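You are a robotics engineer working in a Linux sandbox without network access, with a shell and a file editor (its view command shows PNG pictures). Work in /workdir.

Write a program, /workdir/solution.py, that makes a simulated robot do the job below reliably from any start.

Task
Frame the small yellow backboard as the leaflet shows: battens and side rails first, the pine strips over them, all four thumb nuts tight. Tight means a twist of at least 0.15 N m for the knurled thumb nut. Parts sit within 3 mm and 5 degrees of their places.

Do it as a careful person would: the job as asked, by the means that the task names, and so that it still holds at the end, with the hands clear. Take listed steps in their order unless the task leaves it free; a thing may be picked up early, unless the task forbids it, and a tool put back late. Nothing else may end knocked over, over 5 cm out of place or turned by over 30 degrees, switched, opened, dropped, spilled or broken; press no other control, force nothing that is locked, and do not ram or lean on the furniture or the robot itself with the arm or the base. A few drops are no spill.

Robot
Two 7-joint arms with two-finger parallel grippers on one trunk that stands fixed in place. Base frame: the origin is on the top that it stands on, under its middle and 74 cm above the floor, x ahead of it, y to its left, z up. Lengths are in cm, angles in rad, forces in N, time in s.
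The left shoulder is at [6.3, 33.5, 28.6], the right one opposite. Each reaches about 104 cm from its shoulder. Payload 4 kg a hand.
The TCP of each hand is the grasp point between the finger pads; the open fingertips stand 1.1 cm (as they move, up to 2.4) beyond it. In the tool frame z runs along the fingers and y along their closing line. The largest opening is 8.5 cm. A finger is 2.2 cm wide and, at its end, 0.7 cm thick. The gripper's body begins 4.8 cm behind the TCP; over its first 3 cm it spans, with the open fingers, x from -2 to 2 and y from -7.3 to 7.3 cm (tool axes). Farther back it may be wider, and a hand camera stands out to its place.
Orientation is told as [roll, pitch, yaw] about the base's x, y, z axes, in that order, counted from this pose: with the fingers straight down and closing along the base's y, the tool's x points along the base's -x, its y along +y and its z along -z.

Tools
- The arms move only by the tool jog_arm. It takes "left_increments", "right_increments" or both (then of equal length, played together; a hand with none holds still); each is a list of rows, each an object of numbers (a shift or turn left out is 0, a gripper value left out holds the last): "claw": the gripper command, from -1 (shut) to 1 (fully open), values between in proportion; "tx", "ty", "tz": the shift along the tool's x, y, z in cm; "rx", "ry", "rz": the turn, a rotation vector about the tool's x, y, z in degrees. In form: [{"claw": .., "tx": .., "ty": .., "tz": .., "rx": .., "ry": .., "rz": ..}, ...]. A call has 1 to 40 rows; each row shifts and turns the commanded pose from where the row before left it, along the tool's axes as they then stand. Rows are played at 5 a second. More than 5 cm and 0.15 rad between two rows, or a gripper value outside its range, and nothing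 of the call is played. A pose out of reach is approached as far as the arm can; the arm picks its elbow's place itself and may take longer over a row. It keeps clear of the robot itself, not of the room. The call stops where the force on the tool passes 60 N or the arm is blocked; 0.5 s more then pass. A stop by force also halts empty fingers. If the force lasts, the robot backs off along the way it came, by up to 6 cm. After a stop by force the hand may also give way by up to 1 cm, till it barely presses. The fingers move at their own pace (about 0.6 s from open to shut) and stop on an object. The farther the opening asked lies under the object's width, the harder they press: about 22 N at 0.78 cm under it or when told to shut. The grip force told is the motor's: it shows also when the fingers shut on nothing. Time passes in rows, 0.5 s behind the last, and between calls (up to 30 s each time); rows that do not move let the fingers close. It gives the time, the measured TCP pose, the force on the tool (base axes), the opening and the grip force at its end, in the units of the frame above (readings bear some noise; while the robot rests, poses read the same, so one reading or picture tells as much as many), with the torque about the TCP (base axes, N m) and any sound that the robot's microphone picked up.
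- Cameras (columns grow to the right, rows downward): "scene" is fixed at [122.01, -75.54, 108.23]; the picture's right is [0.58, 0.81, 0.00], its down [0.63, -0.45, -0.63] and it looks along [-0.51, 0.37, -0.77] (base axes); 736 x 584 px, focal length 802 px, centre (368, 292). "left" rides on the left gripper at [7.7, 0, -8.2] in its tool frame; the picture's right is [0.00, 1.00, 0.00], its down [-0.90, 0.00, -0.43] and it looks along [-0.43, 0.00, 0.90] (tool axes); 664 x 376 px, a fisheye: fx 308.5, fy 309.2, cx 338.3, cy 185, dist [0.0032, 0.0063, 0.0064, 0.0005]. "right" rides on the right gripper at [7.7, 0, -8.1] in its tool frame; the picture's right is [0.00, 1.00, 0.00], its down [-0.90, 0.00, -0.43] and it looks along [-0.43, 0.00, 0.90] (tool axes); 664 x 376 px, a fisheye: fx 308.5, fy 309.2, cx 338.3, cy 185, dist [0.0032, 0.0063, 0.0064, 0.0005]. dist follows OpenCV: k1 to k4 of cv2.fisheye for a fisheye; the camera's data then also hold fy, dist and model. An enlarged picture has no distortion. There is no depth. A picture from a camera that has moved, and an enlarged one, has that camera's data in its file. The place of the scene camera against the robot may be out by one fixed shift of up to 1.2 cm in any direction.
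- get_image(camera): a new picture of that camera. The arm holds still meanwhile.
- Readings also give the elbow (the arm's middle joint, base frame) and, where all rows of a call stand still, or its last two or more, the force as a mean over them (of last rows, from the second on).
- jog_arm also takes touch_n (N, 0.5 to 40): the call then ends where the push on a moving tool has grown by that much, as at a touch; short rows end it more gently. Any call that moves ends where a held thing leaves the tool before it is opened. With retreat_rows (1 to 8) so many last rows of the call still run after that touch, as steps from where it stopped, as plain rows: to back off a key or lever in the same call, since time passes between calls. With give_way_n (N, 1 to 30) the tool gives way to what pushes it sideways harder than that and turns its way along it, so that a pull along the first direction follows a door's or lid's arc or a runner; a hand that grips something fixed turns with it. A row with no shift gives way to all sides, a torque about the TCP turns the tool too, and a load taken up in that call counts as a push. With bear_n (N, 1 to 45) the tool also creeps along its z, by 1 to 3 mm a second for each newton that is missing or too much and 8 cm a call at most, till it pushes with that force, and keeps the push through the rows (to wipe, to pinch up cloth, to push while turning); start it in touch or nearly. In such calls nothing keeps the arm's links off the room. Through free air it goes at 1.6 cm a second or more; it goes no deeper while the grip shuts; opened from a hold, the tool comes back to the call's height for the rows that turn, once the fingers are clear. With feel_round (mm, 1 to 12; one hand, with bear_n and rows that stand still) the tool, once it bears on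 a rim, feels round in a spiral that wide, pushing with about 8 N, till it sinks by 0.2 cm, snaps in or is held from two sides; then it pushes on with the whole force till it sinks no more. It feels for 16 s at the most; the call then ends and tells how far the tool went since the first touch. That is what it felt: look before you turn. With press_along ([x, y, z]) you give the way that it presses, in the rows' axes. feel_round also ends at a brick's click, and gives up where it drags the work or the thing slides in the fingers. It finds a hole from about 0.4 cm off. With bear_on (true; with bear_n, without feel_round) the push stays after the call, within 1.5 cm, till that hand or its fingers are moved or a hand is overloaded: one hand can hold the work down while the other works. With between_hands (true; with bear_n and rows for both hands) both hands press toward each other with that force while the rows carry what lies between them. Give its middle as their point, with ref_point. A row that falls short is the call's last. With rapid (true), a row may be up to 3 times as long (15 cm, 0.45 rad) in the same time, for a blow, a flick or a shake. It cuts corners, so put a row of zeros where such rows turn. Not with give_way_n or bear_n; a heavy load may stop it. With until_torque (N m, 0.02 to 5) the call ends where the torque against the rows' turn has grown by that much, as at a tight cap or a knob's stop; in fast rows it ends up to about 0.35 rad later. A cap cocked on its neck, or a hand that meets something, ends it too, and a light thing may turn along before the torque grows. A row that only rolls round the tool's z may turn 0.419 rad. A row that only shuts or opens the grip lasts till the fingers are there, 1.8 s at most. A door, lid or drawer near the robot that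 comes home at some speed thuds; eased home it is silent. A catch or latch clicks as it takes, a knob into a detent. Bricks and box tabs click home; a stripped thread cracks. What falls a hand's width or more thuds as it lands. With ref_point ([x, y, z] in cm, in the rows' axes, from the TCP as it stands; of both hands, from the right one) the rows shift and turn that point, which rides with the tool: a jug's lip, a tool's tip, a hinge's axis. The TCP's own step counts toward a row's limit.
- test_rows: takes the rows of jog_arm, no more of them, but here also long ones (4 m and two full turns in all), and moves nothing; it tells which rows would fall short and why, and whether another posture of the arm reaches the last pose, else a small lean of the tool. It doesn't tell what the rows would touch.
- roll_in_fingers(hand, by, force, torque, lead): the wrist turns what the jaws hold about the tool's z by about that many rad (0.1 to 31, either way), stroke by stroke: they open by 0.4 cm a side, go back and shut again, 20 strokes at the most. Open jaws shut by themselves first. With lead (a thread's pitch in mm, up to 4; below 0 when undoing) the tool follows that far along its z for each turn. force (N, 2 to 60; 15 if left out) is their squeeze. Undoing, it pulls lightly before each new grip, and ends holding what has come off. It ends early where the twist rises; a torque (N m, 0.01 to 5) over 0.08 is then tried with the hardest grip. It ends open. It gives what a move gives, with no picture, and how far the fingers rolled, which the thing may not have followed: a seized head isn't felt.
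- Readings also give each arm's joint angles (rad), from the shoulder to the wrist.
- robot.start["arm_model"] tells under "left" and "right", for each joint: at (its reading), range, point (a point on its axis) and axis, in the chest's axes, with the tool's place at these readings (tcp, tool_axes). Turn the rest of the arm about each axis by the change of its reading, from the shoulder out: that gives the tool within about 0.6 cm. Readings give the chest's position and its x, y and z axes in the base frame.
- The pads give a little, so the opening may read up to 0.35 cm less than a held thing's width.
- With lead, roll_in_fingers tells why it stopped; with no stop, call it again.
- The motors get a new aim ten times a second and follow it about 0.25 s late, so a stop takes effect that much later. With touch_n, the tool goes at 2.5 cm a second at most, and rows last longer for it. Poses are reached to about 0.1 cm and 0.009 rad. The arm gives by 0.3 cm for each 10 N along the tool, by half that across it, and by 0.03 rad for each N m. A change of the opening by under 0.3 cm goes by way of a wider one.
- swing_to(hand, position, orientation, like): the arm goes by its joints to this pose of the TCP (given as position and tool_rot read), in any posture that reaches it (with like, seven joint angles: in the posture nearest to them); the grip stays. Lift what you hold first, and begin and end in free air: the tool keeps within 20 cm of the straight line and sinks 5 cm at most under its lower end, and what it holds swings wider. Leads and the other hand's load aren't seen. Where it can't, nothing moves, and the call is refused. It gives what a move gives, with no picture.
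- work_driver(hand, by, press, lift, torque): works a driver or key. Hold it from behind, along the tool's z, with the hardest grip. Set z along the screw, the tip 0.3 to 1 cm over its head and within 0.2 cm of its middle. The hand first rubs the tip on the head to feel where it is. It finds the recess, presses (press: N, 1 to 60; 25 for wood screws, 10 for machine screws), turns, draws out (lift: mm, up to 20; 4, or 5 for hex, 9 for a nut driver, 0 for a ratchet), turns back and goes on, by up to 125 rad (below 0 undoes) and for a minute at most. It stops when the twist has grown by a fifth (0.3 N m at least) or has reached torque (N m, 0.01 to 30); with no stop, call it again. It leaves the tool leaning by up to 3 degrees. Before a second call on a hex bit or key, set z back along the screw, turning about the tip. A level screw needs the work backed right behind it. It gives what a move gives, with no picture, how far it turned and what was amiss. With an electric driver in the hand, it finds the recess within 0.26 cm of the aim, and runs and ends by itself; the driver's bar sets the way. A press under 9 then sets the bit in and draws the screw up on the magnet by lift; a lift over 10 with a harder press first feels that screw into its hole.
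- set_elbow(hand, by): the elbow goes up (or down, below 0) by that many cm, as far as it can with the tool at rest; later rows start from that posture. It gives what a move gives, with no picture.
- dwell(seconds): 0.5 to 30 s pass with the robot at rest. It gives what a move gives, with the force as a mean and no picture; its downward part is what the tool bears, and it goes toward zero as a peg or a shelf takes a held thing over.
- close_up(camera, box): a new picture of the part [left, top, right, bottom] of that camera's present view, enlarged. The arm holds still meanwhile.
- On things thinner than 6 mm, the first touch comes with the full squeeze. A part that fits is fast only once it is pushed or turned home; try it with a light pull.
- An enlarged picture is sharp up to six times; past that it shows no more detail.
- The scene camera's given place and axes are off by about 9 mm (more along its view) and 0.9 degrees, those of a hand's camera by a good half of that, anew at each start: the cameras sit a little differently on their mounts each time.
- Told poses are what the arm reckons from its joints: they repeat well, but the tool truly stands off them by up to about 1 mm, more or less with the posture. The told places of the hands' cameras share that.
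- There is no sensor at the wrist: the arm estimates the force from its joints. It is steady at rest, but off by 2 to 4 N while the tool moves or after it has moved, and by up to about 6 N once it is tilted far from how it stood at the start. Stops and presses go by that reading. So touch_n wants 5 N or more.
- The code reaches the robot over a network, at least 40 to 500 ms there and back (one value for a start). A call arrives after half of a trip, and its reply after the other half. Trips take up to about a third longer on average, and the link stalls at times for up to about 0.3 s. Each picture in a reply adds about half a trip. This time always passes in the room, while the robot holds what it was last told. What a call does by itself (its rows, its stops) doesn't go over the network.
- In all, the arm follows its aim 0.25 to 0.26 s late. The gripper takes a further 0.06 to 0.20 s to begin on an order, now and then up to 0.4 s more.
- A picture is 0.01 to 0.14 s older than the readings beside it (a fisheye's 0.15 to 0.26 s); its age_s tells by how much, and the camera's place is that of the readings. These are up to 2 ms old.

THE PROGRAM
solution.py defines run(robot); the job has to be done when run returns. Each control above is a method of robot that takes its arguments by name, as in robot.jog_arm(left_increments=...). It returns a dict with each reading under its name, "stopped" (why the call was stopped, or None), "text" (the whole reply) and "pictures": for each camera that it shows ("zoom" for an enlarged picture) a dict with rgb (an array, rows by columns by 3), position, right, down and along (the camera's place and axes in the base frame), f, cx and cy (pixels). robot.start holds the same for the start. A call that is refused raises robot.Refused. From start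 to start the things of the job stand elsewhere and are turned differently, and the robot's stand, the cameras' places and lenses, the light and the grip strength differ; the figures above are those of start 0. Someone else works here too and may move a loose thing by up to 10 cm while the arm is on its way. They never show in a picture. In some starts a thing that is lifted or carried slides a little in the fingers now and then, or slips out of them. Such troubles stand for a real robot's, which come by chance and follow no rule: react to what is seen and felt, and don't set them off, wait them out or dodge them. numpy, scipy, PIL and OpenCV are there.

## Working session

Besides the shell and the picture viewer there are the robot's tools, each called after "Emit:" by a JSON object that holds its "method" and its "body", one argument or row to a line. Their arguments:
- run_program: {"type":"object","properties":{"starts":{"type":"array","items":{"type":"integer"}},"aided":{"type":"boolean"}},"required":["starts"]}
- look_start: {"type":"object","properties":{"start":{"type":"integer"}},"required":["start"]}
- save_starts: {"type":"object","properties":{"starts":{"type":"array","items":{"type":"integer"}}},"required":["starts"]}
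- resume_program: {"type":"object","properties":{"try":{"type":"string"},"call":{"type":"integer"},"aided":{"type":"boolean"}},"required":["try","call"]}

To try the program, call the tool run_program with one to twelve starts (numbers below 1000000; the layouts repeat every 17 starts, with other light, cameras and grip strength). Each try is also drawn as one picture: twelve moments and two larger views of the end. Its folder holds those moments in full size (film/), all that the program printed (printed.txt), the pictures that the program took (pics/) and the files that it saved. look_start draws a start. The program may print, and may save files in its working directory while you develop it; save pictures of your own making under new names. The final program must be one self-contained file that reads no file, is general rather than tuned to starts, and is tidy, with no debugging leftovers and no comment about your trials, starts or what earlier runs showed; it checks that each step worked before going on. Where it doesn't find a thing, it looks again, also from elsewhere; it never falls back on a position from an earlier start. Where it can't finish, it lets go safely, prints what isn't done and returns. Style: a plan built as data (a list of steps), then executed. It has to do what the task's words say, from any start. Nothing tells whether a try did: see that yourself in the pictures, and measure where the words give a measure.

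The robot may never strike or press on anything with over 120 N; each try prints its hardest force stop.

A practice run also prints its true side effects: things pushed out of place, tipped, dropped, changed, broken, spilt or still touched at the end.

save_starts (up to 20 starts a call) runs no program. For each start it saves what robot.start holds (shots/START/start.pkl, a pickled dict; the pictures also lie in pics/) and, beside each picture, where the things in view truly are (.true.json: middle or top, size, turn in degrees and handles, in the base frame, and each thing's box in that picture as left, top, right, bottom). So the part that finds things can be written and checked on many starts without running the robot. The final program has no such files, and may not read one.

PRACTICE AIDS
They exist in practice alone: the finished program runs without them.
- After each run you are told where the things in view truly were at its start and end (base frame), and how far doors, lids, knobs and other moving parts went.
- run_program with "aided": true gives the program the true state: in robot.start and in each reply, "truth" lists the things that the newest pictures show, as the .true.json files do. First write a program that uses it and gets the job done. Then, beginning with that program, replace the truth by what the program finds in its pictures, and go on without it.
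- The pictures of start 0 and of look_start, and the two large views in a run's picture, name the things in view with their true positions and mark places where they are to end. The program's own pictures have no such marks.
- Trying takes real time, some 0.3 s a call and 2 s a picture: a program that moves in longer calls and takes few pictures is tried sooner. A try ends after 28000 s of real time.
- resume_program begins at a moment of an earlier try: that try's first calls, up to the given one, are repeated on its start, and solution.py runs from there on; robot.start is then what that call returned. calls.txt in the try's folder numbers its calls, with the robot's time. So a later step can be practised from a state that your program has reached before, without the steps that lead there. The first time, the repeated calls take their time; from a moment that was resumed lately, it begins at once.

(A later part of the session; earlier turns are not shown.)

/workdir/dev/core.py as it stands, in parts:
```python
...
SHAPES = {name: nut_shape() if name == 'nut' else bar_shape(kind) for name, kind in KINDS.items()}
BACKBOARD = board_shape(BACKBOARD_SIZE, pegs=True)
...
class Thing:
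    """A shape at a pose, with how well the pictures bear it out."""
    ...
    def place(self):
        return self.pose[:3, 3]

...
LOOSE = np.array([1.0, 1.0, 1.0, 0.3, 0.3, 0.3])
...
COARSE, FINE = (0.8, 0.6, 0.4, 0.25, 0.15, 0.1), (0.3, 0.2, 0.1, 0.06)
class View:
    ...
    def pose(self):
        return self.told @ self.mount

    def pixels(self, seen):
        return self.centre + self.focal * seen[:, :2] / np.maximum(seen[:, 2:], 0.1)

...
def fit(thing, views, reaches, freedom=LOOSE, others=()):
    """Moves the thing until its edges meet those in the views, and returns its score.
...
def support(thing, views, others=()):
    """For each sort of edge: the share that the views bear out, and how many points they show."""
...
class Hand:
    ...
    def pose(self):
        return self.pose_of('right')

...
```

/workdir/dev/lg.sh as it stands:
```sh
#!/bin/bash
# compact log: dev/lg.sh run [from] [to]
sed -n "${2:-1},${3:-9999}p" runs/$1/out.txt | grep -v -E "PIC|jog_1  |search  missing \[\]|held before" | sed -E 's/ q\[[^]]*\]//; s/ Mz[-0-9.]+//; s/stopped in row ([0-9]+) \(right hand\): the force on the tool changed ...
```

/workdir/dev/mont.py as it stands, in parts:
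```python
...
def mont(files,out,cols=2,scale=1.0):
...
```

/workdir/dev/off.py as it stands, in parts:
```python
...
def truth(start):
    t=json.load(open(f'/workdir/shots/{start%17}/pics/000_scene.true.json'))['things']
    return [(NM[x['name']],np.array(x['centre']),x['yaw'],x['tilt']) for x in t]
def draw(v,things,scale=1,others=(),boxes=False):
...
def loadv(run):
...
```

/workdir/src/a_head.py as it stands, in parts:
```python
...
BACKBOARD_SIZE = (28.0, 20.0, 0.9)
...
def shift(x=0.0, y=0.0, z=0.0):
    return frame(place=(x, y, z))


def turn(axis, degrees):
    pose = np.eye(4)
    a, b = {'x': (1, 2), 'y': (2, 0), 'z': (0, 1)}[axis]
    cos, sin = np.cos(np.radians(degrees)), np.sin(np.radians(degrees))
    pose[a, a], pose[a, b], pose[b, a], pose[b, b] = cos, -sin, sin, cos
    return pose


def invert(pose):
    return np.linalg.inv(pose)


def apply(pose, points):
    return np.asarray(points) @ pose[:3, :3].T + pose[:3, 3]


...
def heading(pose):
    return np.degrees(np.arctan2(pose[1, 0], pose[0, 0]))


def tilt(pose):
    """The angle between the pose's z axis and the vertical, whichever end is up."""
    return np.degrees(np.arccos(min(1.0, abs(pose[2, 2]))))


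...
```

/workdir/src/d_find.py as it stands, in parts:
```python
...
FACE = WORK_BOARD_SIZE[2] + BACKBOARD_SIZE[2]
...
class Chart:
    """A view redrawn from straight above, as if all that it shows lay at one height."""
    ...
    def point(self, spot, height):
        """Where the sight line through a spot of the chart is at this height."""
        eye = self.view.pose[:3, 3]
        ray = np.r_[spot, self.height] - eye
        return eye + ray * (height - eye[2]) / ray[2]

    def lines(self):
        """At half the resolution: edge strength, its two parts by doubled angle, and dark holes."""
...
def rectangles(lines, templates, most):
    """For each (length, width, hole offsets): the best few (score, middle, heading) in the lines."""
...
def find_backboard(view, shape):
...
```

View /workdir/runs/012_start53/film.png

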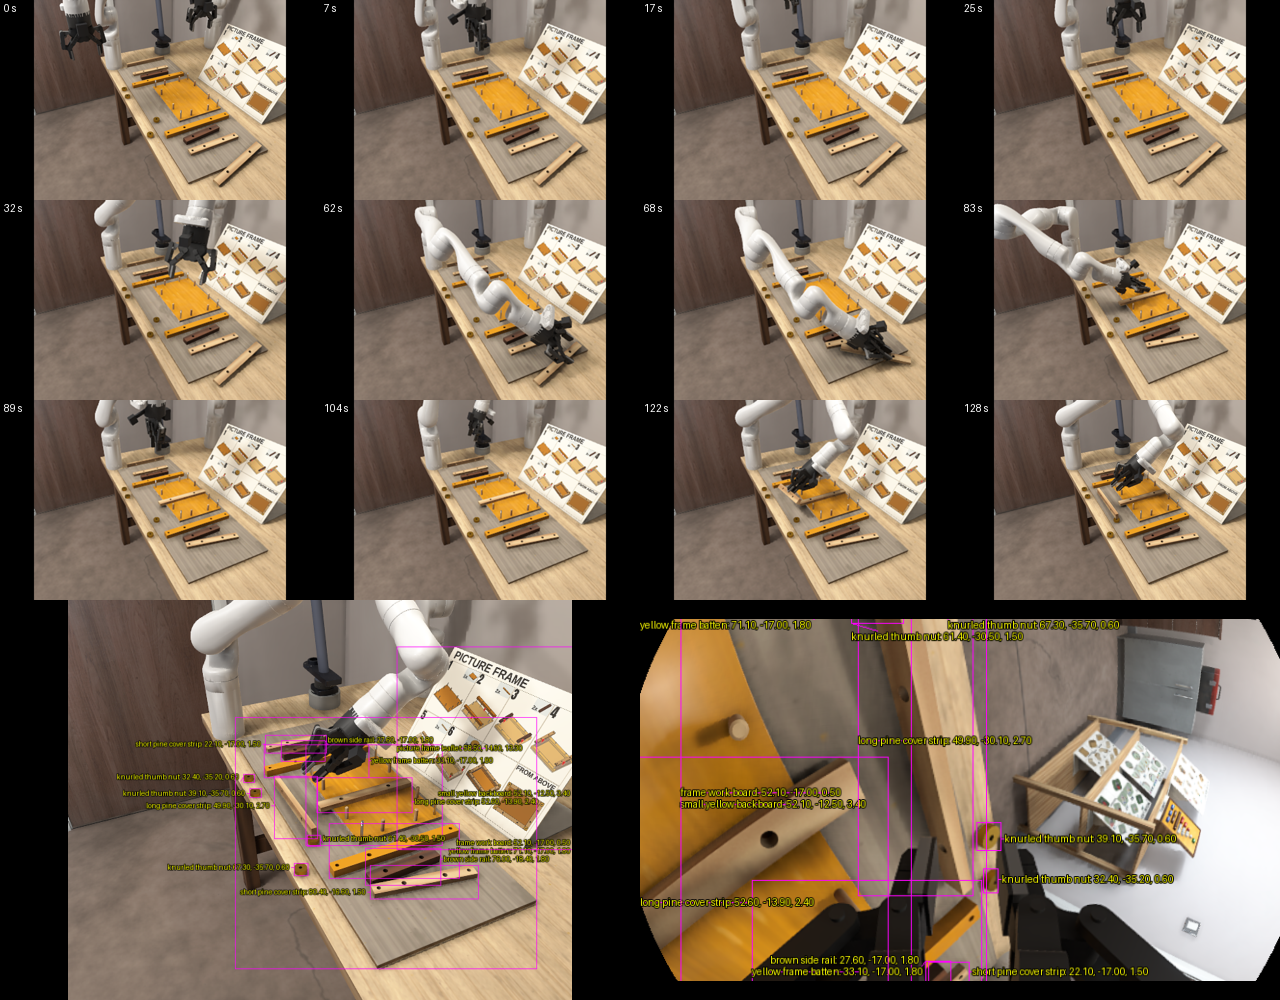

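```bash
cd /workdir; for s in 58 66; do echo "#### $s"; W=200 dev/lg.sh 012_start$s 26 | grep -v "^  "; done
```

```text
#### 58
SURVEY mount[-0.513,-0.244,-0.027,0.003,0.005,0.006] backboard[52.01,-12.49,1.79] h-0.1 T0 s0.75 work board[51.93,-16.97,0.89] h-0.0 T0 s0.51
=== FETCH long strip[92.54,-13.78,1.15] h75.7 T10 s0.75 after call 24
 grasp long strip[92.54,-13.78,1.15] h75.7 T10 s0.75 -> c9.9 [91.93,-16.21,2.92] yaw219.8 l52.6 r-12.8 d72 o5.5 skew-25 x-0.2
#26 jog_15  [86.86,-23.49,11.45] yaw219.4 l52.8 r-12.8 d68 F[1.,-2.,3.] o8.51 t67 
 recheck long strip[92.58,-13.82,1.13] h75.7 T10 s0.76
 grasp long strip[92.58,-13.82,1.13] h75.7 T10 s0.76 -> c9.7 [90.76,-20.2,3.18] yaw231.6 l55.2 r-6.5 d73 o4.6 skew-18 x2.0
#30 jog_2  [86.16,-28.03,11.4] yaw231.8 l55.3 r-6.4 d69 F[0.,-1.,3.] o8.51 t69 
 recheck long strip[92.6,-13.82,1.21] h75.6 T10 s0.84
 grasp long strip[92.6,-13.82,1.21] h75.6 T10 s0.84 -> c9.4 [91.47,-18.2,2.91] yaw219.3 l52.8 r-13.4 d72 o5.5 skew-25 x1.0
#34 jog_4  [91.77,-18.4,5.85] yaw219.1 l52.8 r-13.6 d72 F[0.,-2.,2.] o5.52 t72 
#35 jog_7 {'touch_n': 9.0} [91.49,-18.19,2.96] yaw219.1 l52.9 r-13.6 d72 F[0.,-2.,2.] o5.52 t74 
#36 jog_8  [91.3,-18.55,3.19] yaw219.6 l52.9 r-13.2 d72 F[0.,-1.,2.] o2.39 t78 
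#37 jog_6  [91.31,-18.58,4.41] yaw219.6 l52.9 r-13.1 d72 F[1.,-2.,1.] o2.39 t79 
#38 jog_4  [91.27,-18.55,6.25] yaw219.6 l52.9 r-13.1 d72 F[0.,-2.,1.] o2.39 t81 
 held [0.89,0.01,5.27] rot[-0.1,-60.1,0.] UNSEEN handy=False
#42 jog_23  [52.43,-21.94,6.01] yaw269.7 l59.8 r-0.5 d50 F[0.,-2.,4.] o2.39 t88 
#43 jog_8 {'touch_n': 6.0} [52.44,-22.02,4.01] yaw270.3 l60.0 r0.2 d50 F[0.,-2.,5.] o2.39 t90 TOUCH8
#44 jog_2  [52.44,-22.02,4.01] yaw270.3 l60.0 r0.2 d50 F[0.,-3.,4.] o3.75 t91 
#45 jog_8  [52.45,-24.67,7.54] yaw270.2 l60.0 r0.1 d50 F[0.,-2.,1.] o3.75 t93 
 set down long strip[52.44,-17.01,1.5] h90.1 T0 s0.84
=== FETCH long strip[8.8,-12.96,0.62] h84.7 T0 s0.82 after call 45
#46 jog_26  [52.,-25.97,29.97] yaw90.2 l-0.0 r0.1 d57 F[1.,-1.,0.] o3.75 t99 
#47 swin {'position': [52, -26, 30], 'orientation': [0, 0, 1.5707963267948966], 'like': [0.15, 0.45, 0, 1.4, 0, 1.3, -1.7]} [52.02,-26.01,30.02] yaw89.9 l-0.2 r0.0 d57 F[1.,-2.,0.] o3.75 t102 
 grasp long strip[8.8,-12.96,0.62] h84.7 T0 s0.82 -> c3.9 [9.25,-12.63,3.] yaw264.7 l-10.0 r-10.0 d27 o3.6 skew-2 x0.0
#49 jog_24  [11.24,-11.1,15.57] yaw264.9 l-10.3 r-9.9 d34 F[2.,1.,0.] o8.49 t107 
 recheck long strip[8.78,-13.01,0.56] h84.7 T0 s0.80
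 grasp long strip[8.78,-13.01,0.56] h84.7 T0 s0.80 -> c4.4 [9.23,-12.68,3.09] yaw264.7 l-10.0 r-10.0 d27 o3.6 skew-2 x0.0
#53 jog_4  [9.71,-12.64,6.02] yaw264.8 l-10.0 r-10.1 d28 F[1.,1.,1.] o3.63 t110 
#54 jog_7 {'touch_n': 9.0} [9.3,-12.71,3.12] yaw264.8 l-10.0 r-10.0 d27 F[1.,1.,2.] o3.63 t112 
#55 jog_2  [9.31,-12.71,3.13] yaw264.8 l-10.0 r-10.0 d27 F[1.,1.,2.] o2.44 t113 
#56 jog_7  [9.3,-12.67,4.36] yaw264.7 l-10.0 r-10.0 d27 F[0.,0.,0.] o2.44 t115 
#57 jog_4  [9.27,-12.74,6.14] yaw264.7 l-10.0 r-10.0 d28 F[0.,0.,-1.] o2.44 t117 
 held [0.05,0.01,2.7] rot[-0.4,9.6,-1.4] s0.82 handy=True
#61 jog_40  [22.97,-7.22,17.11] yaw266.5 l-9.6 r-7.3 d42 F[0.,1.,0.] o0.00 t123 heard: thud | stopped in row 18 (right hand): the held thing left the tool; the commanded pose is now the measured one
 !! set_down the part slipped out of the fingers
=== FETCH nut[46.66,-33.69,0.95] h-4.6 T53 s0.77 after call 61
 grasp nut[46.66,-33.69,0.95] h-4.6 T53 s0.77 -> c5.3 [46.44,-35.29,2.64] yaw262.4 l42.9 r0.0 d44 o3.2 skew0 x0.0
#63 jog_16  [45.23,-42.78,12.68] yaw262.4 l42.9 r0.1 d48 F[1.,-1.,3.] o8.49 t127 
 recheck nut[46.67,-33.58,0.87] h-4.6 T53 s0.89; nut[41.72,-34.06,0.87] h4.4 T90 s0.77
 search  missing ['long strip']
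 grasp nut[46.67,-33.58,0.87] h-4.6 T53 s0.89 -> c5.6 [46.44,-35.3,2.67] yaw262.4 l43.2 r0.0 d44 o3.7 skew0 x0.0
#67 jog_4  [46.42,-35.32,5.67] yaw262.4 l43.4 r-0.1 d44 F[0.,-2.,3.] o3.73 t133 
#68 jog_7 {'touch_n': 9.0} [46.5,-35.32,2.66] yaw262.3 l43.4 r-0.1 d45 F[0.,-2.,4.] o3.73 t135 
#69 jog_2  [46.49,-35.32,2.66] yaw262.3 l43.4 r-0.1 d45 F[0.,-2.,3.] o2.32 t137 
#70 jog_6  [46.49,-35.29,3.9] yaw262.3 l43.4 r-0.1 d44 F[0.,-2.,1.] o2.32 t138 
#71 jog_4  [46.48,-35.29,5.73] yaw262.3 l43.4 r-0.1 d44 F[1.,-2.,0.] o2.32 t140 
 held [0.1,-0.06,2.25] rot[6.4,8.,84.8] s0.95 handy=False
#75 jog_11  [46.44,-28.68,6.4] yaw299.7 l-9.4 r-0.6 d40 F[0.,-2.,-1.] o2.32 t144 
#76 jog_8 {'touch_n': 6.0} [46.33,-28.78,3.76] yaw300.0 l-9.3 r-0.7 d40 F[1.,1.,1.] o2.32 t146 
#77 jog_2  [46.34,-28.79,3.77] yaw300.0 l-9.3 r-0.6 d40 F[0.,1.,1.] o3.73 t147 
#78 jog_10  [46.11,-28.27,8.76] yaw300.0 l-9.3 r-0.6 d40 F[1.,-1.,-1.] o3.73 t150 
 set down nut[46.39,-29.05,1.5] h35.0 T0 s0.89
 grasp nut[46.39,-29.05,1.5] h35.0 T0 s0.89 -> c0.0 [46.39,-29.05,3.55] yaw285.0 l-0.0 r0.0 d41 o4.3 skew0 x0.0
#80 jog_4  [46.41,-29.09,16.53] yaw285.2 l-0.1 r-0.0 d45 F[0.,0.,0.] o8.51 t151 
 recheck nut[41.69,-34.37,0.68] h5.0 T89 s0.87; nut[46.46,-29.01,1.5] h34.7 T0 s0.86
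 search  missing ['long strip']
 grasp nut[46.46,-29.01,1.5] h34.7 T0 s0.86 -> c0.0 [46.46,-29.01,3.55] yaw285.0 l-0.0 r-0.0 d41 o4.3 skew0 x-0.0
#84 jog_4  [46.41,-28.98,6.47] yaw285.2 l-0.1 r-0.2 d42 F[1.,0.,1.] o4.32 t154 
#85 jog_7 {'touch_n': 9.0} [46.54,-29.01,3.63] yaw284.6 l0.2 r0.3 d41 F[1.,-1.,2.] o4.32 t156 
#86 jog_2  [46.5,-29.01,3.7] yaw284.6 l0.2 r0.3 d41 F[1.,0.,2.] o2.48 t158 
#87 jog_7  [46.51,-28.97,4.88] yaw284.6 l0.2 r0.3 d41 F[1.,-1.,-2.] o2.48 t160 
#88 jog_4  [46.56,-29.01,6.65] yaw284.6 l0.2 r0.3 d42 F[0.,0.,-1.] o2.48 t161 
 held [-0.03,-0.06,2.1] rot[-0.1,1.,69.9] s0.99 handy=True
#93 jog_8 {'touch_n': 6.0} [46.47,-28.9,3.63] yaw284.7 l-0.9 r-0.7 d41 F[0.,0.,1.] o2.48 t165 
#94 jog_2  [46.48,-28.9,3.64] yaw284.7 l-0.9 r-0.7 d41 F[0.,0.,1.] o3.84 t166 
#95 jog_9  [46.51,-28.88,8.73] yaw284.7 l-0.9 r-0.6 d42 F[1.,0.,0.] o3.84 t169 
 set down nut[46.4,-28.98,1.5] h34.8 T0 s0.86
=== FETCH nut[41.69,-34.37,0.68] h5.0 T89 s0.87 after call 95
 grasp nut[41.69,-34.37,0.68] h5.0 T89 s0.87 -> c9.7 [41.71,-34.57,2.55] yaw95.0 l-0.7 r0.0 d36 o4.3 skew0 x-0.2
#97 jog_26  [41.78,-34.75,15.53] yaw95.1 l-0.8 r0.0 d40 F[1.,-1.,-1.] o8.49 t175 
#100 jog_11  [41.95,-34.45,19.54] yaw165.0 l-1.0 r-0.2 d43 F[0.,0.,0.] o8.49 t178 
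 recheck nut[41.76,-34.14,0.95] h4.8 T89 s0.80; nut[46.51,-29.02,1.48] h38.0 T0 s0.86
 search long strip[28.03,-5.42,1.03] h89.9 T58 s0.65 missing []
 !! grasp_for there is no way to take the nut
 !! pick there is no way to take the nut
END real 259 cpu 40
#### 66
SURVEY mount[-0.114,0.564,1.045,0.007,0.011,-0.002] backboard[52.75,-12.56,1.78] h1.7 T0 s0.82 work board[52.85,-17.07,0.88] h1.8 T0 s0.66
=== FETCH short strip[95.79,-13.08,1.13] h110.2 T8 s0.84 after call 24
 grasp short strip[95.79,-13.08,1.13] h110.2 T8 s0.84 -> c11.5 [96.03,-13.09,2.15] yaw169.4 l52.9 r5.0 d72 o8.5 skew55 x-1.0
#26 jog_9  [87.62,-10.55,10.77] yaw169.6 l52.7 r5.0 d65 F[2.,0.,-3.] o8.52 t66 
 recheck short strip[95.84,-13.07,1.01] h110.4 T7 s0.79
 grasp short strip[95.84,-13.07,1.01] h110.4 T7 s0.79 -> c11.4 [96.09,-13.08,2.03] yaw168.9 l52.9 r4.0 d72 o8.5 skew55 x-1.0
#30 jog_4  [96.03,-13.07,5.03] yaw169.1 l52.7 r4.4 d72 F[1.,-1.,-2.] o8.52 t70 
#31 jog_7 {'touch_n': 9.0} [96.22,-13.01,2.01] yaw168.5 l52.9 r3.7 d72 F[1.,-3.,-1.] o8.52 t72 
#32 jog_15  [95.18,-12.7,2.77] yaw168.7 l53.1 r3.8 d71 F[3.,-1.,-4.] o2.40 t77 
#33 jog_7  [95.2,-12.7,4.03] yaw168.7 l53.1 r3.8 d71 F[2.,-2.,-4.] o2.40 t80 
#34 jog_4  [95.16,-12.69,5.88] yaw168.7 l53.1 r3.8 d71 F[2.,-2.,-4.] o2.40 t81 
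 held [-0.36,0.05,2.06] rot[0.,-56.8,-0.5] s0.78 handy=False
#38 jog_37  [53.09,-14.08,5.5] yaw270.2 l56.9 r-0.2 d48 F[0.,0.,0.] o2.40 t93 
#39 jog_7 {'touch_n': 6.0} [53.21,-14.05,4.05] yaw270.6 l57.2 r0.2 d49 F[1.,-3.,-2.] o2.40 t95 TOUCH7
#40 jog_2  [53.2,-14.04,4.06] yaw270.3 l56.9 r-0.2 d49 F[1.,-2.,-2.] o3.81 t96 
#41 jog_8  [53.15,-16.59,7.67] yaw270.3 l56.8 r-0.2 d49 F[0.,-3.,-1.] o3.81 t99 
 set down short strip[53.25,-12.52,1.5] h-89.2 T0 s0.79
=== FETCH nut[39.46,-34.37,0.91] h0.9 T24 s0.87 after call 41
#42 jog_26  [52.08,-25.96,29.99] yaw89.6 l-0.1 r0.0 d57 F[-2.,0.,0.] o3.81 t105 
#43 swin {'position': [52, -26, 30], 'orientation': [0, 0, 1.5707963267948966], 'like': [0.15, 0.45, 0, 1.4, 0, 1.3, -1.7]} [51.97,-26.03,29.99] yaw89.8 l-0.0 r0.0 d57 F[-1.,1.,-1.] o3.81 t107 
 grasp nut[39.46,-34.37,0.91] h0.9 T24 s0.87 -> c2.1 [39.49,-35.21,2.78] yaw92.1 l-24.1 r0.0 d37 o4.3 skew0 x-0.0
#45 jog_8  [39.76,-39.69,14.81] yaw92.2 l-24.3 r-0.2 d42 F[1.,0.,0.] o8.52 t110 
#48 jog_11  [44.49,-35.93,18.84] yaw162.5 l-24.2 r-0.1 d54 F[-3.,0.,0.] o8.52 t115 
 recheck batten[33.93,-17.58,1.78] h91.8 T0 s0.92; nut[39.56,-34.35,0.82] h0.8 T24 s0.92
 grasp nut[39.56,-34.35,0.82] h0.8 T24 s0.92 -> c2.9 [39.55,-35.26,2.82] yaw89.3 l-24.4 r0.0 d37 o4.3 skew0 x-0.0
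#52 jog_12  [39.47,-35.36,5.78] yaw89.1 l-24.4 r0.3 d37 F[-2.,-1.,2.] o4.29 t120 
#53 jog_2  [39.61,-35.24,5.84] yaw89.4 l-24.2 r-0.2 d37 F[-2.,-2.,0.] o4.29 t122 
#54 jog_8 {'touch_n': 9.0} [39.53,-35.23,2.81] yaw89.2 l-24.5 r0.3 d37 F[-1.,-1.,0.] o4.29 t124 
#55 jog_2  [39.54,-35.24,2.83] yaw89.2 l-24.4 r0.3 d37 F[-2.,-2.,-1.] o2.31 t126 
#56 jog_7  [39.51,-35.25,4.02] yaw89.2 l-24.4 r0.3 d37 F[-1.,-1.,-2.] o2.31 t128 
#57 jog_4  [39.58,-35.22,5.81] yaw89.2 l-24.4 r0.3 d37 F[1.,0.,-2.] o2.31 t130 
 held [0.06,0.04,2.17] rot[0.6,1.7,88.2] s1.01 handy=True
#61 jog_7  [40.31,-31.01,6.35] yaw120.0 l-1.4 r-1.1 d35 F[-2.,2.,0.] o2.31 t135 
#62 jog_8 {'touch_n': 6.0} [40.2,-30.89,3.8] yaw119.9 l-1.6 r-0.5 d35 F[1.,2.,-1.] o2.31 t137 
#63 jog_2  [40.21,-30.9,3.81] yaw119.9 l-1.6 r-0.5 d35 F[1.,2.,0.] o3.75 t139 
#64 jog_8  [40.25,-31.01,8.79] yaw119.9 l-1.6 r-0.6 d36 F[1.,0.,-1.] o3.75 t141 
 set down nut[40.18,-30.9,1.5] h31.7 T0 s0.92
END real 208 cpu 24
```

```bash
cd /workdir; cat dev/mont.py; cat > /tmp/a.py <<'E'
import sys; sys.path.insert(0,'/workdir/dev')
from off import *
V=loadv('012_start57')
ims=[]
for i in range(7):
    v=V[i]; b=find_backboard(v,BACKBOARD)
    print(i,b and (b.place.round(2),round(heading(b.pose),1),round(b.score,2), support(b,[v])))
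    cv2.imwrite(f'/tmp/v{i}.png',draw(v,[b] if b else [])[...,::-1])
E
python3 /tmp/a.py; python3 dev/mont.py /tmp/m.png 4 0.5 /tmp/v[0-6].png
```

```text
import sys
from PIL import Image
def mont(files,out,cols=2,scale=1.0):
    ims=[Image.open(f).convert('RGB') if isinstance(f,str) else Image.fromarray(f) for f in files]
    ims=[i.resize((int(i.width*scale),int(i.height*scale)),Image.LANCZOS) for i in ims]
    rows=[ims[i:i+cols] for i in range(0,len(ims),cols)]
    W=max(sum(i.width for i in r) for r in rows);H=sum(max(i.height for i in r) for r in rows)
    M=Image.new('RGB',(W,H));y=0
    for r in rows:
        x=0
        for i in r: M.paste(i,(x,y));x+=i.width
        y+=max(i.height for i in r)
    M.save(out)
if __name__=='__main__':
    mont(sys.argv[4:],sys.argv[1],int(sys.argv[2]),float(sys.argv[3]))
0 None
1 None
2 None
3 None
4 None
5 None
6 None
```

View /tmp/m.png

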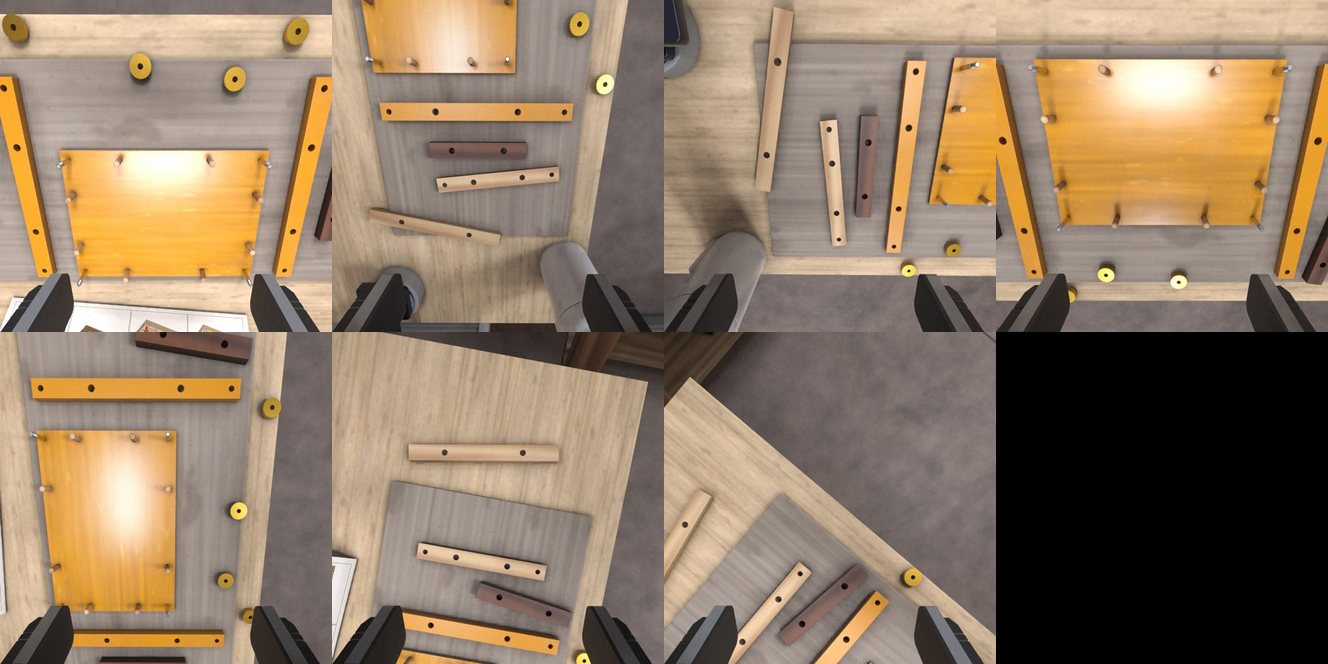

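```bash
cd /workdir; cat > /tmp/a.py <<'E'
import sys; sys.path.insert(0,'/workdir/dev')
from off import *
V=loadv('012_start57')
for i in (0,3,4):
    v=V[i]
    for h in (0.8,1.3,1.8,2.3,2.8):
        c=Chart(v,h); r=rectangles(c.lines(), [(*BACKBOARD_SIZE[:2], ())], 3)[0]
        out=[]
        for s,m,a in r:
            board = Thing('backboard', BACKBOARD, shift(*c.point(m, h)[:2], FACE) @ turn('z', a))
            fit(board, [v], COARSE, np.array([2, 2, 0.7, 0.015, 0.015, 0.2]))
            out.append((round(float(s),2),m.round(1),a,board.place.round(2),round(board.score,2)))
        print(i,h,out)
E
python3 /tmp/a.py; cat dev/t1.py
```

```text
0 0.8 [(0.76, array([ 52.2, -12.4]), np.float64(0.0), array([ 52.23, -12.15,   0.47]), 0.77), (0.66, array([ 49. , -12.4]), np.float64(0.0), array([ 48.48, -12.28,   1.41]), 0.27), (0.65, array([ 55.4, -12.4]), np.float64(0.0), array([ 55.5 , -12.25,   0.75]), 0.3)]
0 1.3 [(0.62, array([ 52.2, -12.6]), np.float64(0.0), array([ 52.23, -12.15,   0.47]), 0.77), (0.59, array([ 49.4, -12.6]), np.float64(0.0), array([ 49.02, -12.23,   0.82]), 0.29), (0.57, array([ 55.2, -12.6]), np.float64(0.0), array([ 55.5 , -12.25,   0.76]), 0.3)]
0 1.8 [(0.51, array([ 49.6, -12.4]), np.float64(0.0), array([ 49.46, -12.35,   1.97]), 0.29), (0.51, array([ 54.8, -12.4]), np.float64(0.0), array([ 55.03, -12.37,   1.95]), 0.29), (0.49, array([ 53. , -12.4]), np.float64(0.0), array([ 52.64, -12.32,   1.72]), 0.41)]
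0 2.3 [(0.65, array([ 54.6, -12.6]), np.float64(0.0), array([ 54.99, -12.33,   1.69]), 0.26), (0.63, array([ 49.8, -12.6]), np.float64(0.0), array([ 49.35, -12.27,   1.43]), 0.27), (0.6, array([ 53.2, -12.6]), np.float64(0.0), array([ 52.79, -12.32,   1.29]), 0.34)]
0 2.8 [(0.62, array([ 54.4, -12.8]), np.float64(0.0), array([ 54.54, -12.44,   1.51]), 0.21), (0.61, array([ 50. , -12.8]), np.float64(0.0), array([ 49.6 , -12.39,   1.12]), 0.22), (0.57, array([ 51.2, -12.8]), np.float64(0.0), array([ 51.66, -12.35,   1.11]), 0.31)]
3 0.8 [(0.73, array([ 51.6, -12.8]), np.float64(0.0), array([ 51.78, -12.92,   0.51]), 0.87), (0.63, array([ 54.8, -12.8]), np.float64(0.0), array([ 55.14, -12.94,   0.59]), 0.39), (0.61, array([ 48.8, -12.8]), np.float64(0.0), array([ 48.4 , -12.91,   0.54]), 0.36)]
3 1.3 [(0.65, array([ 51.8, -12.6]), np.float64(0.0), array([ 51.78, -12.92,   0.51]), 0.87), (0.59, array([ 54.6, -12.6]), np.float64(0.0), array([ 54.82, -12.57,   1.32]), 0.34), (0.59, array([ 49. , -12.6]), np.float64(0.0), array([ 48.79, -12.54,   1.36]), 0.34)]
3 1.8 [(0.49, array([ 54.4, -12.8]), np.float64(178.5), array([ 54.76, -12.75,   1.25]), 0.25), (0.47, array([ 49.2, -12.2]), np.float64(0.0), array([ 49.47, -11.96,   2.7 ]), 0.42), (0.45, array([ 51. , -12.5]), np.float64(178.5), array([ 51.36, -12.61,   1.36]), 0.3)]
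3 2.3 [(0.57, array([ 54.2, -12. ]), np.float64(0.0), array([ 54.12, -11.97,   2.69]), 0.42), (0.55, array([ 49.4, -12. ]), np.float64(0.0), array([ 49.48, -11.96,   2.7 ]), 0.41), (0.52, array([ 50.8, -12. ]), np.float64(0.0), array([ 50.93, -11.97,   2.68]), 0.43)]
3 2.8 [(0.62, array([ 54. , -11.8]), np.float64(0.0), array([ 54.13, -11.96,   2.68]), 0.43), (0.62, array([ 49.8, -11.8]), np.float64(0.0), array([ 49.51, -11.97,   2.73]), 0.42), (0.56, array([ 52.8, -11.8]), np.float64(0.0), array([ 52.66, -11.97,   2.68]), 0.43)]
4 0.8 [(0.79, array([ 52. , -12.4]), np.float64(0.0), array([ 51.81, -12.29,   0.45]), 0.84), (0.65, array([ 48.8, -12.4]), np.float64(0.0), array([ 48.59, -12.29,   0.58]), 0.35), (0.63, array([ 55.6, -12.4]), np.float64(0.0), array([ 55.82, -12.31,   0.63]), 0.37)]
4 1.3 [(0.61, array([ 52. , -12.6]), np.float64(0.0), array([ 51.81, -12.3 ,   0.45]), 0.84), (0.51, array([ 55.4, -12.6]), np.float64(0.0), array([ 55.79, -12.39,   0.77]), 0.33), (0.49, array([ 49. , -12.6]), np.float64(0.0), array([ 48.59, -12.29,   0.58]), 0.34)]
4 1.8 [(0.41, array([ 55.3, -12.3]), np.float64(1.5), array([ 55.4 , -12.42,   1.61]), 0.24)]
4 2.3 [(0.52, array([ 54.8, -12.2]), np.float64(0.0), array([ 54.94, -12.27,   1.95]), 0.33), (0.5, array([ 57.4, -12.2]), np.float64(0.0), array([ 57.92, -12.28,   1.74]), 0.35), (0.49, array([ 49.6, -12.2]), np.float64(0.0), array([ 49.24, -12.25,   1.75]), 0.3)]
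4 2.8 [(0.64, array([ 55. , -12.2]), np.float64(0.0), array([ 55.03, -12.27,   1.79]), 0.32), (0.62, array([ 51.2, -12.2]), np.float64(0.0), array([ 51.8 , -12.29,   0.49]), 0.83), (0.59, array([ 57.4, -12.2]), np.float64(0.0), array([ 57.92, -12.28,   1.74]), 0.35)]
from off import *
ST=[int(a) for a in sys.argv[1:]] or STARTS
for s in ST:
    V,mount=load(f'runs/010_start{s}'); t0=time.time()
    S=[(V[i],find_backboard(V[i],BACKBOARD)) for i in (0,2,4)]
    T=truth(s); tr=[t for t in T if t[0]=='backboard'][0]
    b=calibrate([x for x in S if x[1]],mount)
    t1=time.time()
    F=find_parts(V,[p.kind for p in PLAN],[],b); t2=time.time(); w=find_work_board(V,b.boxes()+[x for f in F for x in f.boxes()])
    print(s,np.round(b.place-tr[1]*[1,1,0],2),round(b.score,2),len(F),'%.1f %.1f %.1fs'%(t1-t0,t2-t1,time.time()-t2),w and (np.round(w.place,1).tolist(),float(round(heading(w.pose),1)),round(w.score,2)))
    o=''
    for f in F:
        t=min([t for t in T if t[0]==f.kind],key=lambda t:norm(t[1]-f.place))
        e=f.place-t[1]; bad=abs(e).max()>.35 or abs(tilt(f.pose)-t[3])>8 or f.score<.65 or (f.kind=='nut' and f.pose[2,2]<-.3)
        o+=(f"\n    !{f.kind} {t[1]} e{np.round(e,2)} T{tilt(f.pose):.0f}/{t[3]} s{f.score:.2f} {np.round(support(f,V)[0],2)}\n" if bad else f" {f.kind[:2]}{f.score:.2f}")
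    print('   ',o.replace('\n\n','\n').rstrip())
mont([draw(v,F) for v in V[:4]],'dev/m0.png',2,1)
```

```bash
cd /workdir; cat > /tmp/a.py <<'E'
import sys; sys.path.insert(0,'/workdir/dev')
from off import *
for L in range(17):
    for k,c,y,t in truth(L):
        if t>3 and k not in('leaf',): print(L,k,c,y,t)
V=loadv('012_start58')
print([ (i,V[i].call) for i in range(len(V))])
E
python3 /tmp/a.py; grep -n "PIC" runs/012_start58/out.txt | tail -3
```

```text
2 long strip [ 10.4 -15.2   1.2] -89.0 90
2 long strip [ 92.4 -14.3   1.4] -74.0 11
3 nut [ 41.6 -33.6   1.1] -163.0 51
3 nut [ 61.8 -34.3   1.2] 0.0 90
5 long strip [ 10.7 -14.9   1.2] -84.0 15
7 long strip [ 92.5 -13.8   1.4] 76.0 12
7 nut [ 46.6 -33.7   1.1] -173.0 53
7 nut [ 41.8 -34.2   1.2] -175.0 90
8 long strip [ 97.8 -22.2   1.1] 125.0 4
9 long strip [ 11.3 -14.9   1.3] -100.0 14
9 long strip [ 93.  -25.2   1.4] 51.0 6
9 nut [ 46.7 -34.2   1.2] -176.0 90
9 nut [ 62.9 -33.7   1.1] 101.0 47
11 nut [ 11.3 -18.    1.1] 180.0 45
14 nut [ 63.6 -34.5   0.8] -64.0 26
15 short strip [ 95.9 -13.1   1.1] -70.0 7
15 nut [ 39.6 -34.4   0.8] 74.0 24
16 long strip [ 94.1 -23.8   1.2] 110.0 7
[(0, 6), (1, 9), (2, 12), (3, 15), (4, 18), (5, 21), (6, 24), (7, 28), (8, 32), (9, 40), (10, 51), (11, 59), (12, 65), (13, 73), (14, 82), (15, 90), (16, 99), (17, 102)]
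125:   #90 PIC 15
137:   #99 PIC 16
140:   #102 PIC 17
```

```bash
cd /workdir; cat > /tmp/a.py <<'E'
import sys; sys.path.insert(0,'/workdir/dev')
from off import *
V=loadv('012_start58')
vs=[V[16],V[17]]
for z in (0.7,1.0,1.26,1.5):
  for flip in (90,-90):
    n=Thing('nut',SHAPES['nut'],shift(41.8,-34.2,z)@turn('z',5)@turn('x',flip))
    fit(n,vs,COARSE,LOOSE*(1,1,1,.4,.4,1))
    print(z,flip,n.place.round(2),round(tilt(n.pose),1),n.pose[:3,2].round(2),round(n.score,2))
    if z==1.26 and flip==90: a=n
    if z==1.26 and flip==-90: b=n
ims=[]
for n in (a,b):
  for v in vs:
    im=draw(v,[n],3); p=(v.pixels(apply(invert(v.pose),[n.place]))[0]*3).astype(int)
    ims.append(im[p[1]-160:p[1]+160,p[0]-160:p[0]+160].copy())
mont(ims,'/tmp/m.png',4,1)
E
python3 /tmp/a.py
```

```text
0.7 90 [ 41.76 -34.12   0.9 ] 88.4 [ 0.08 -1.   -0.03] 0.81
0.7 -90 [ 41.75 -34.1    0.07] 86.0 [-0.15  0.99 -0.07] 0.48
1.0 90 [ 41.76 -34.13   0.92] 88.6 [ 0.08 -1.   -0.02] 0.81
1.0 -90 [ 41.77 -34.13   0.18] 86.5 [-0.17  0.98 -0.06] 0.42
1.26 90 [ 41.76 -34.13   0.92] 88.6 [ 0.08 -1.   -0.02] 0.81
1.26 -90 [ 41.79 -34.15   0.29] 87.1 [-0.19  0.98 -0.05] 0.41
1.5 90 [ 41.76 -34.13   0.93] 88.8 [ 0.08 -1.   -0.02] 0.81
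1.5 -90 [ 41.74 -34.2    0.74] 81.8 [-0.14  0.98 -0.14] 0.52
```

View /tmp/m.png

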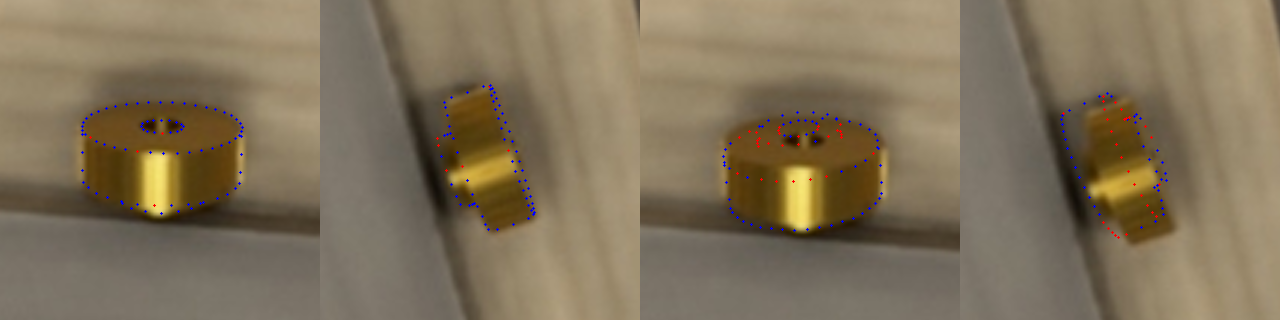

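```bash
cd /workdir; cat > /tmp/a.py <<'E'
import sys; sys.path.insert(0,'/workdir/dev')
from off import *
V=loadv('012_start58')
vs=[V[16],V[17]]
best=None
for r in (58,-58):
    n=Thing('long strip',SHAPES['long strip'],shift(28.03,-5.42,1.03)@turn('z',89.9)@turn('x',r))
    fit(n,vs,FINE); print(n.place,n.score,support(n,vs))
    if best is None or n.score>best.score: best=n
mont([draw(v,[best]) for v in vs],'/tmp/m.png',4,.8)
E
python3 /tmp/a.py
```

```text
[28.21424934 -5.39242097  1.30556385] 0.12790987492437547 (array([0.08766823, 0.05633085, 0.23463876, 0.        ]), array([36., 22., 16.,  0.]))
[28.01861334 -5.50313526  0.99888472] 0.4160671895582563 (array([0.45372443, 0.35341768, 0.        , 0.        ]), array([25., 22.,  0.,  0.]))
```

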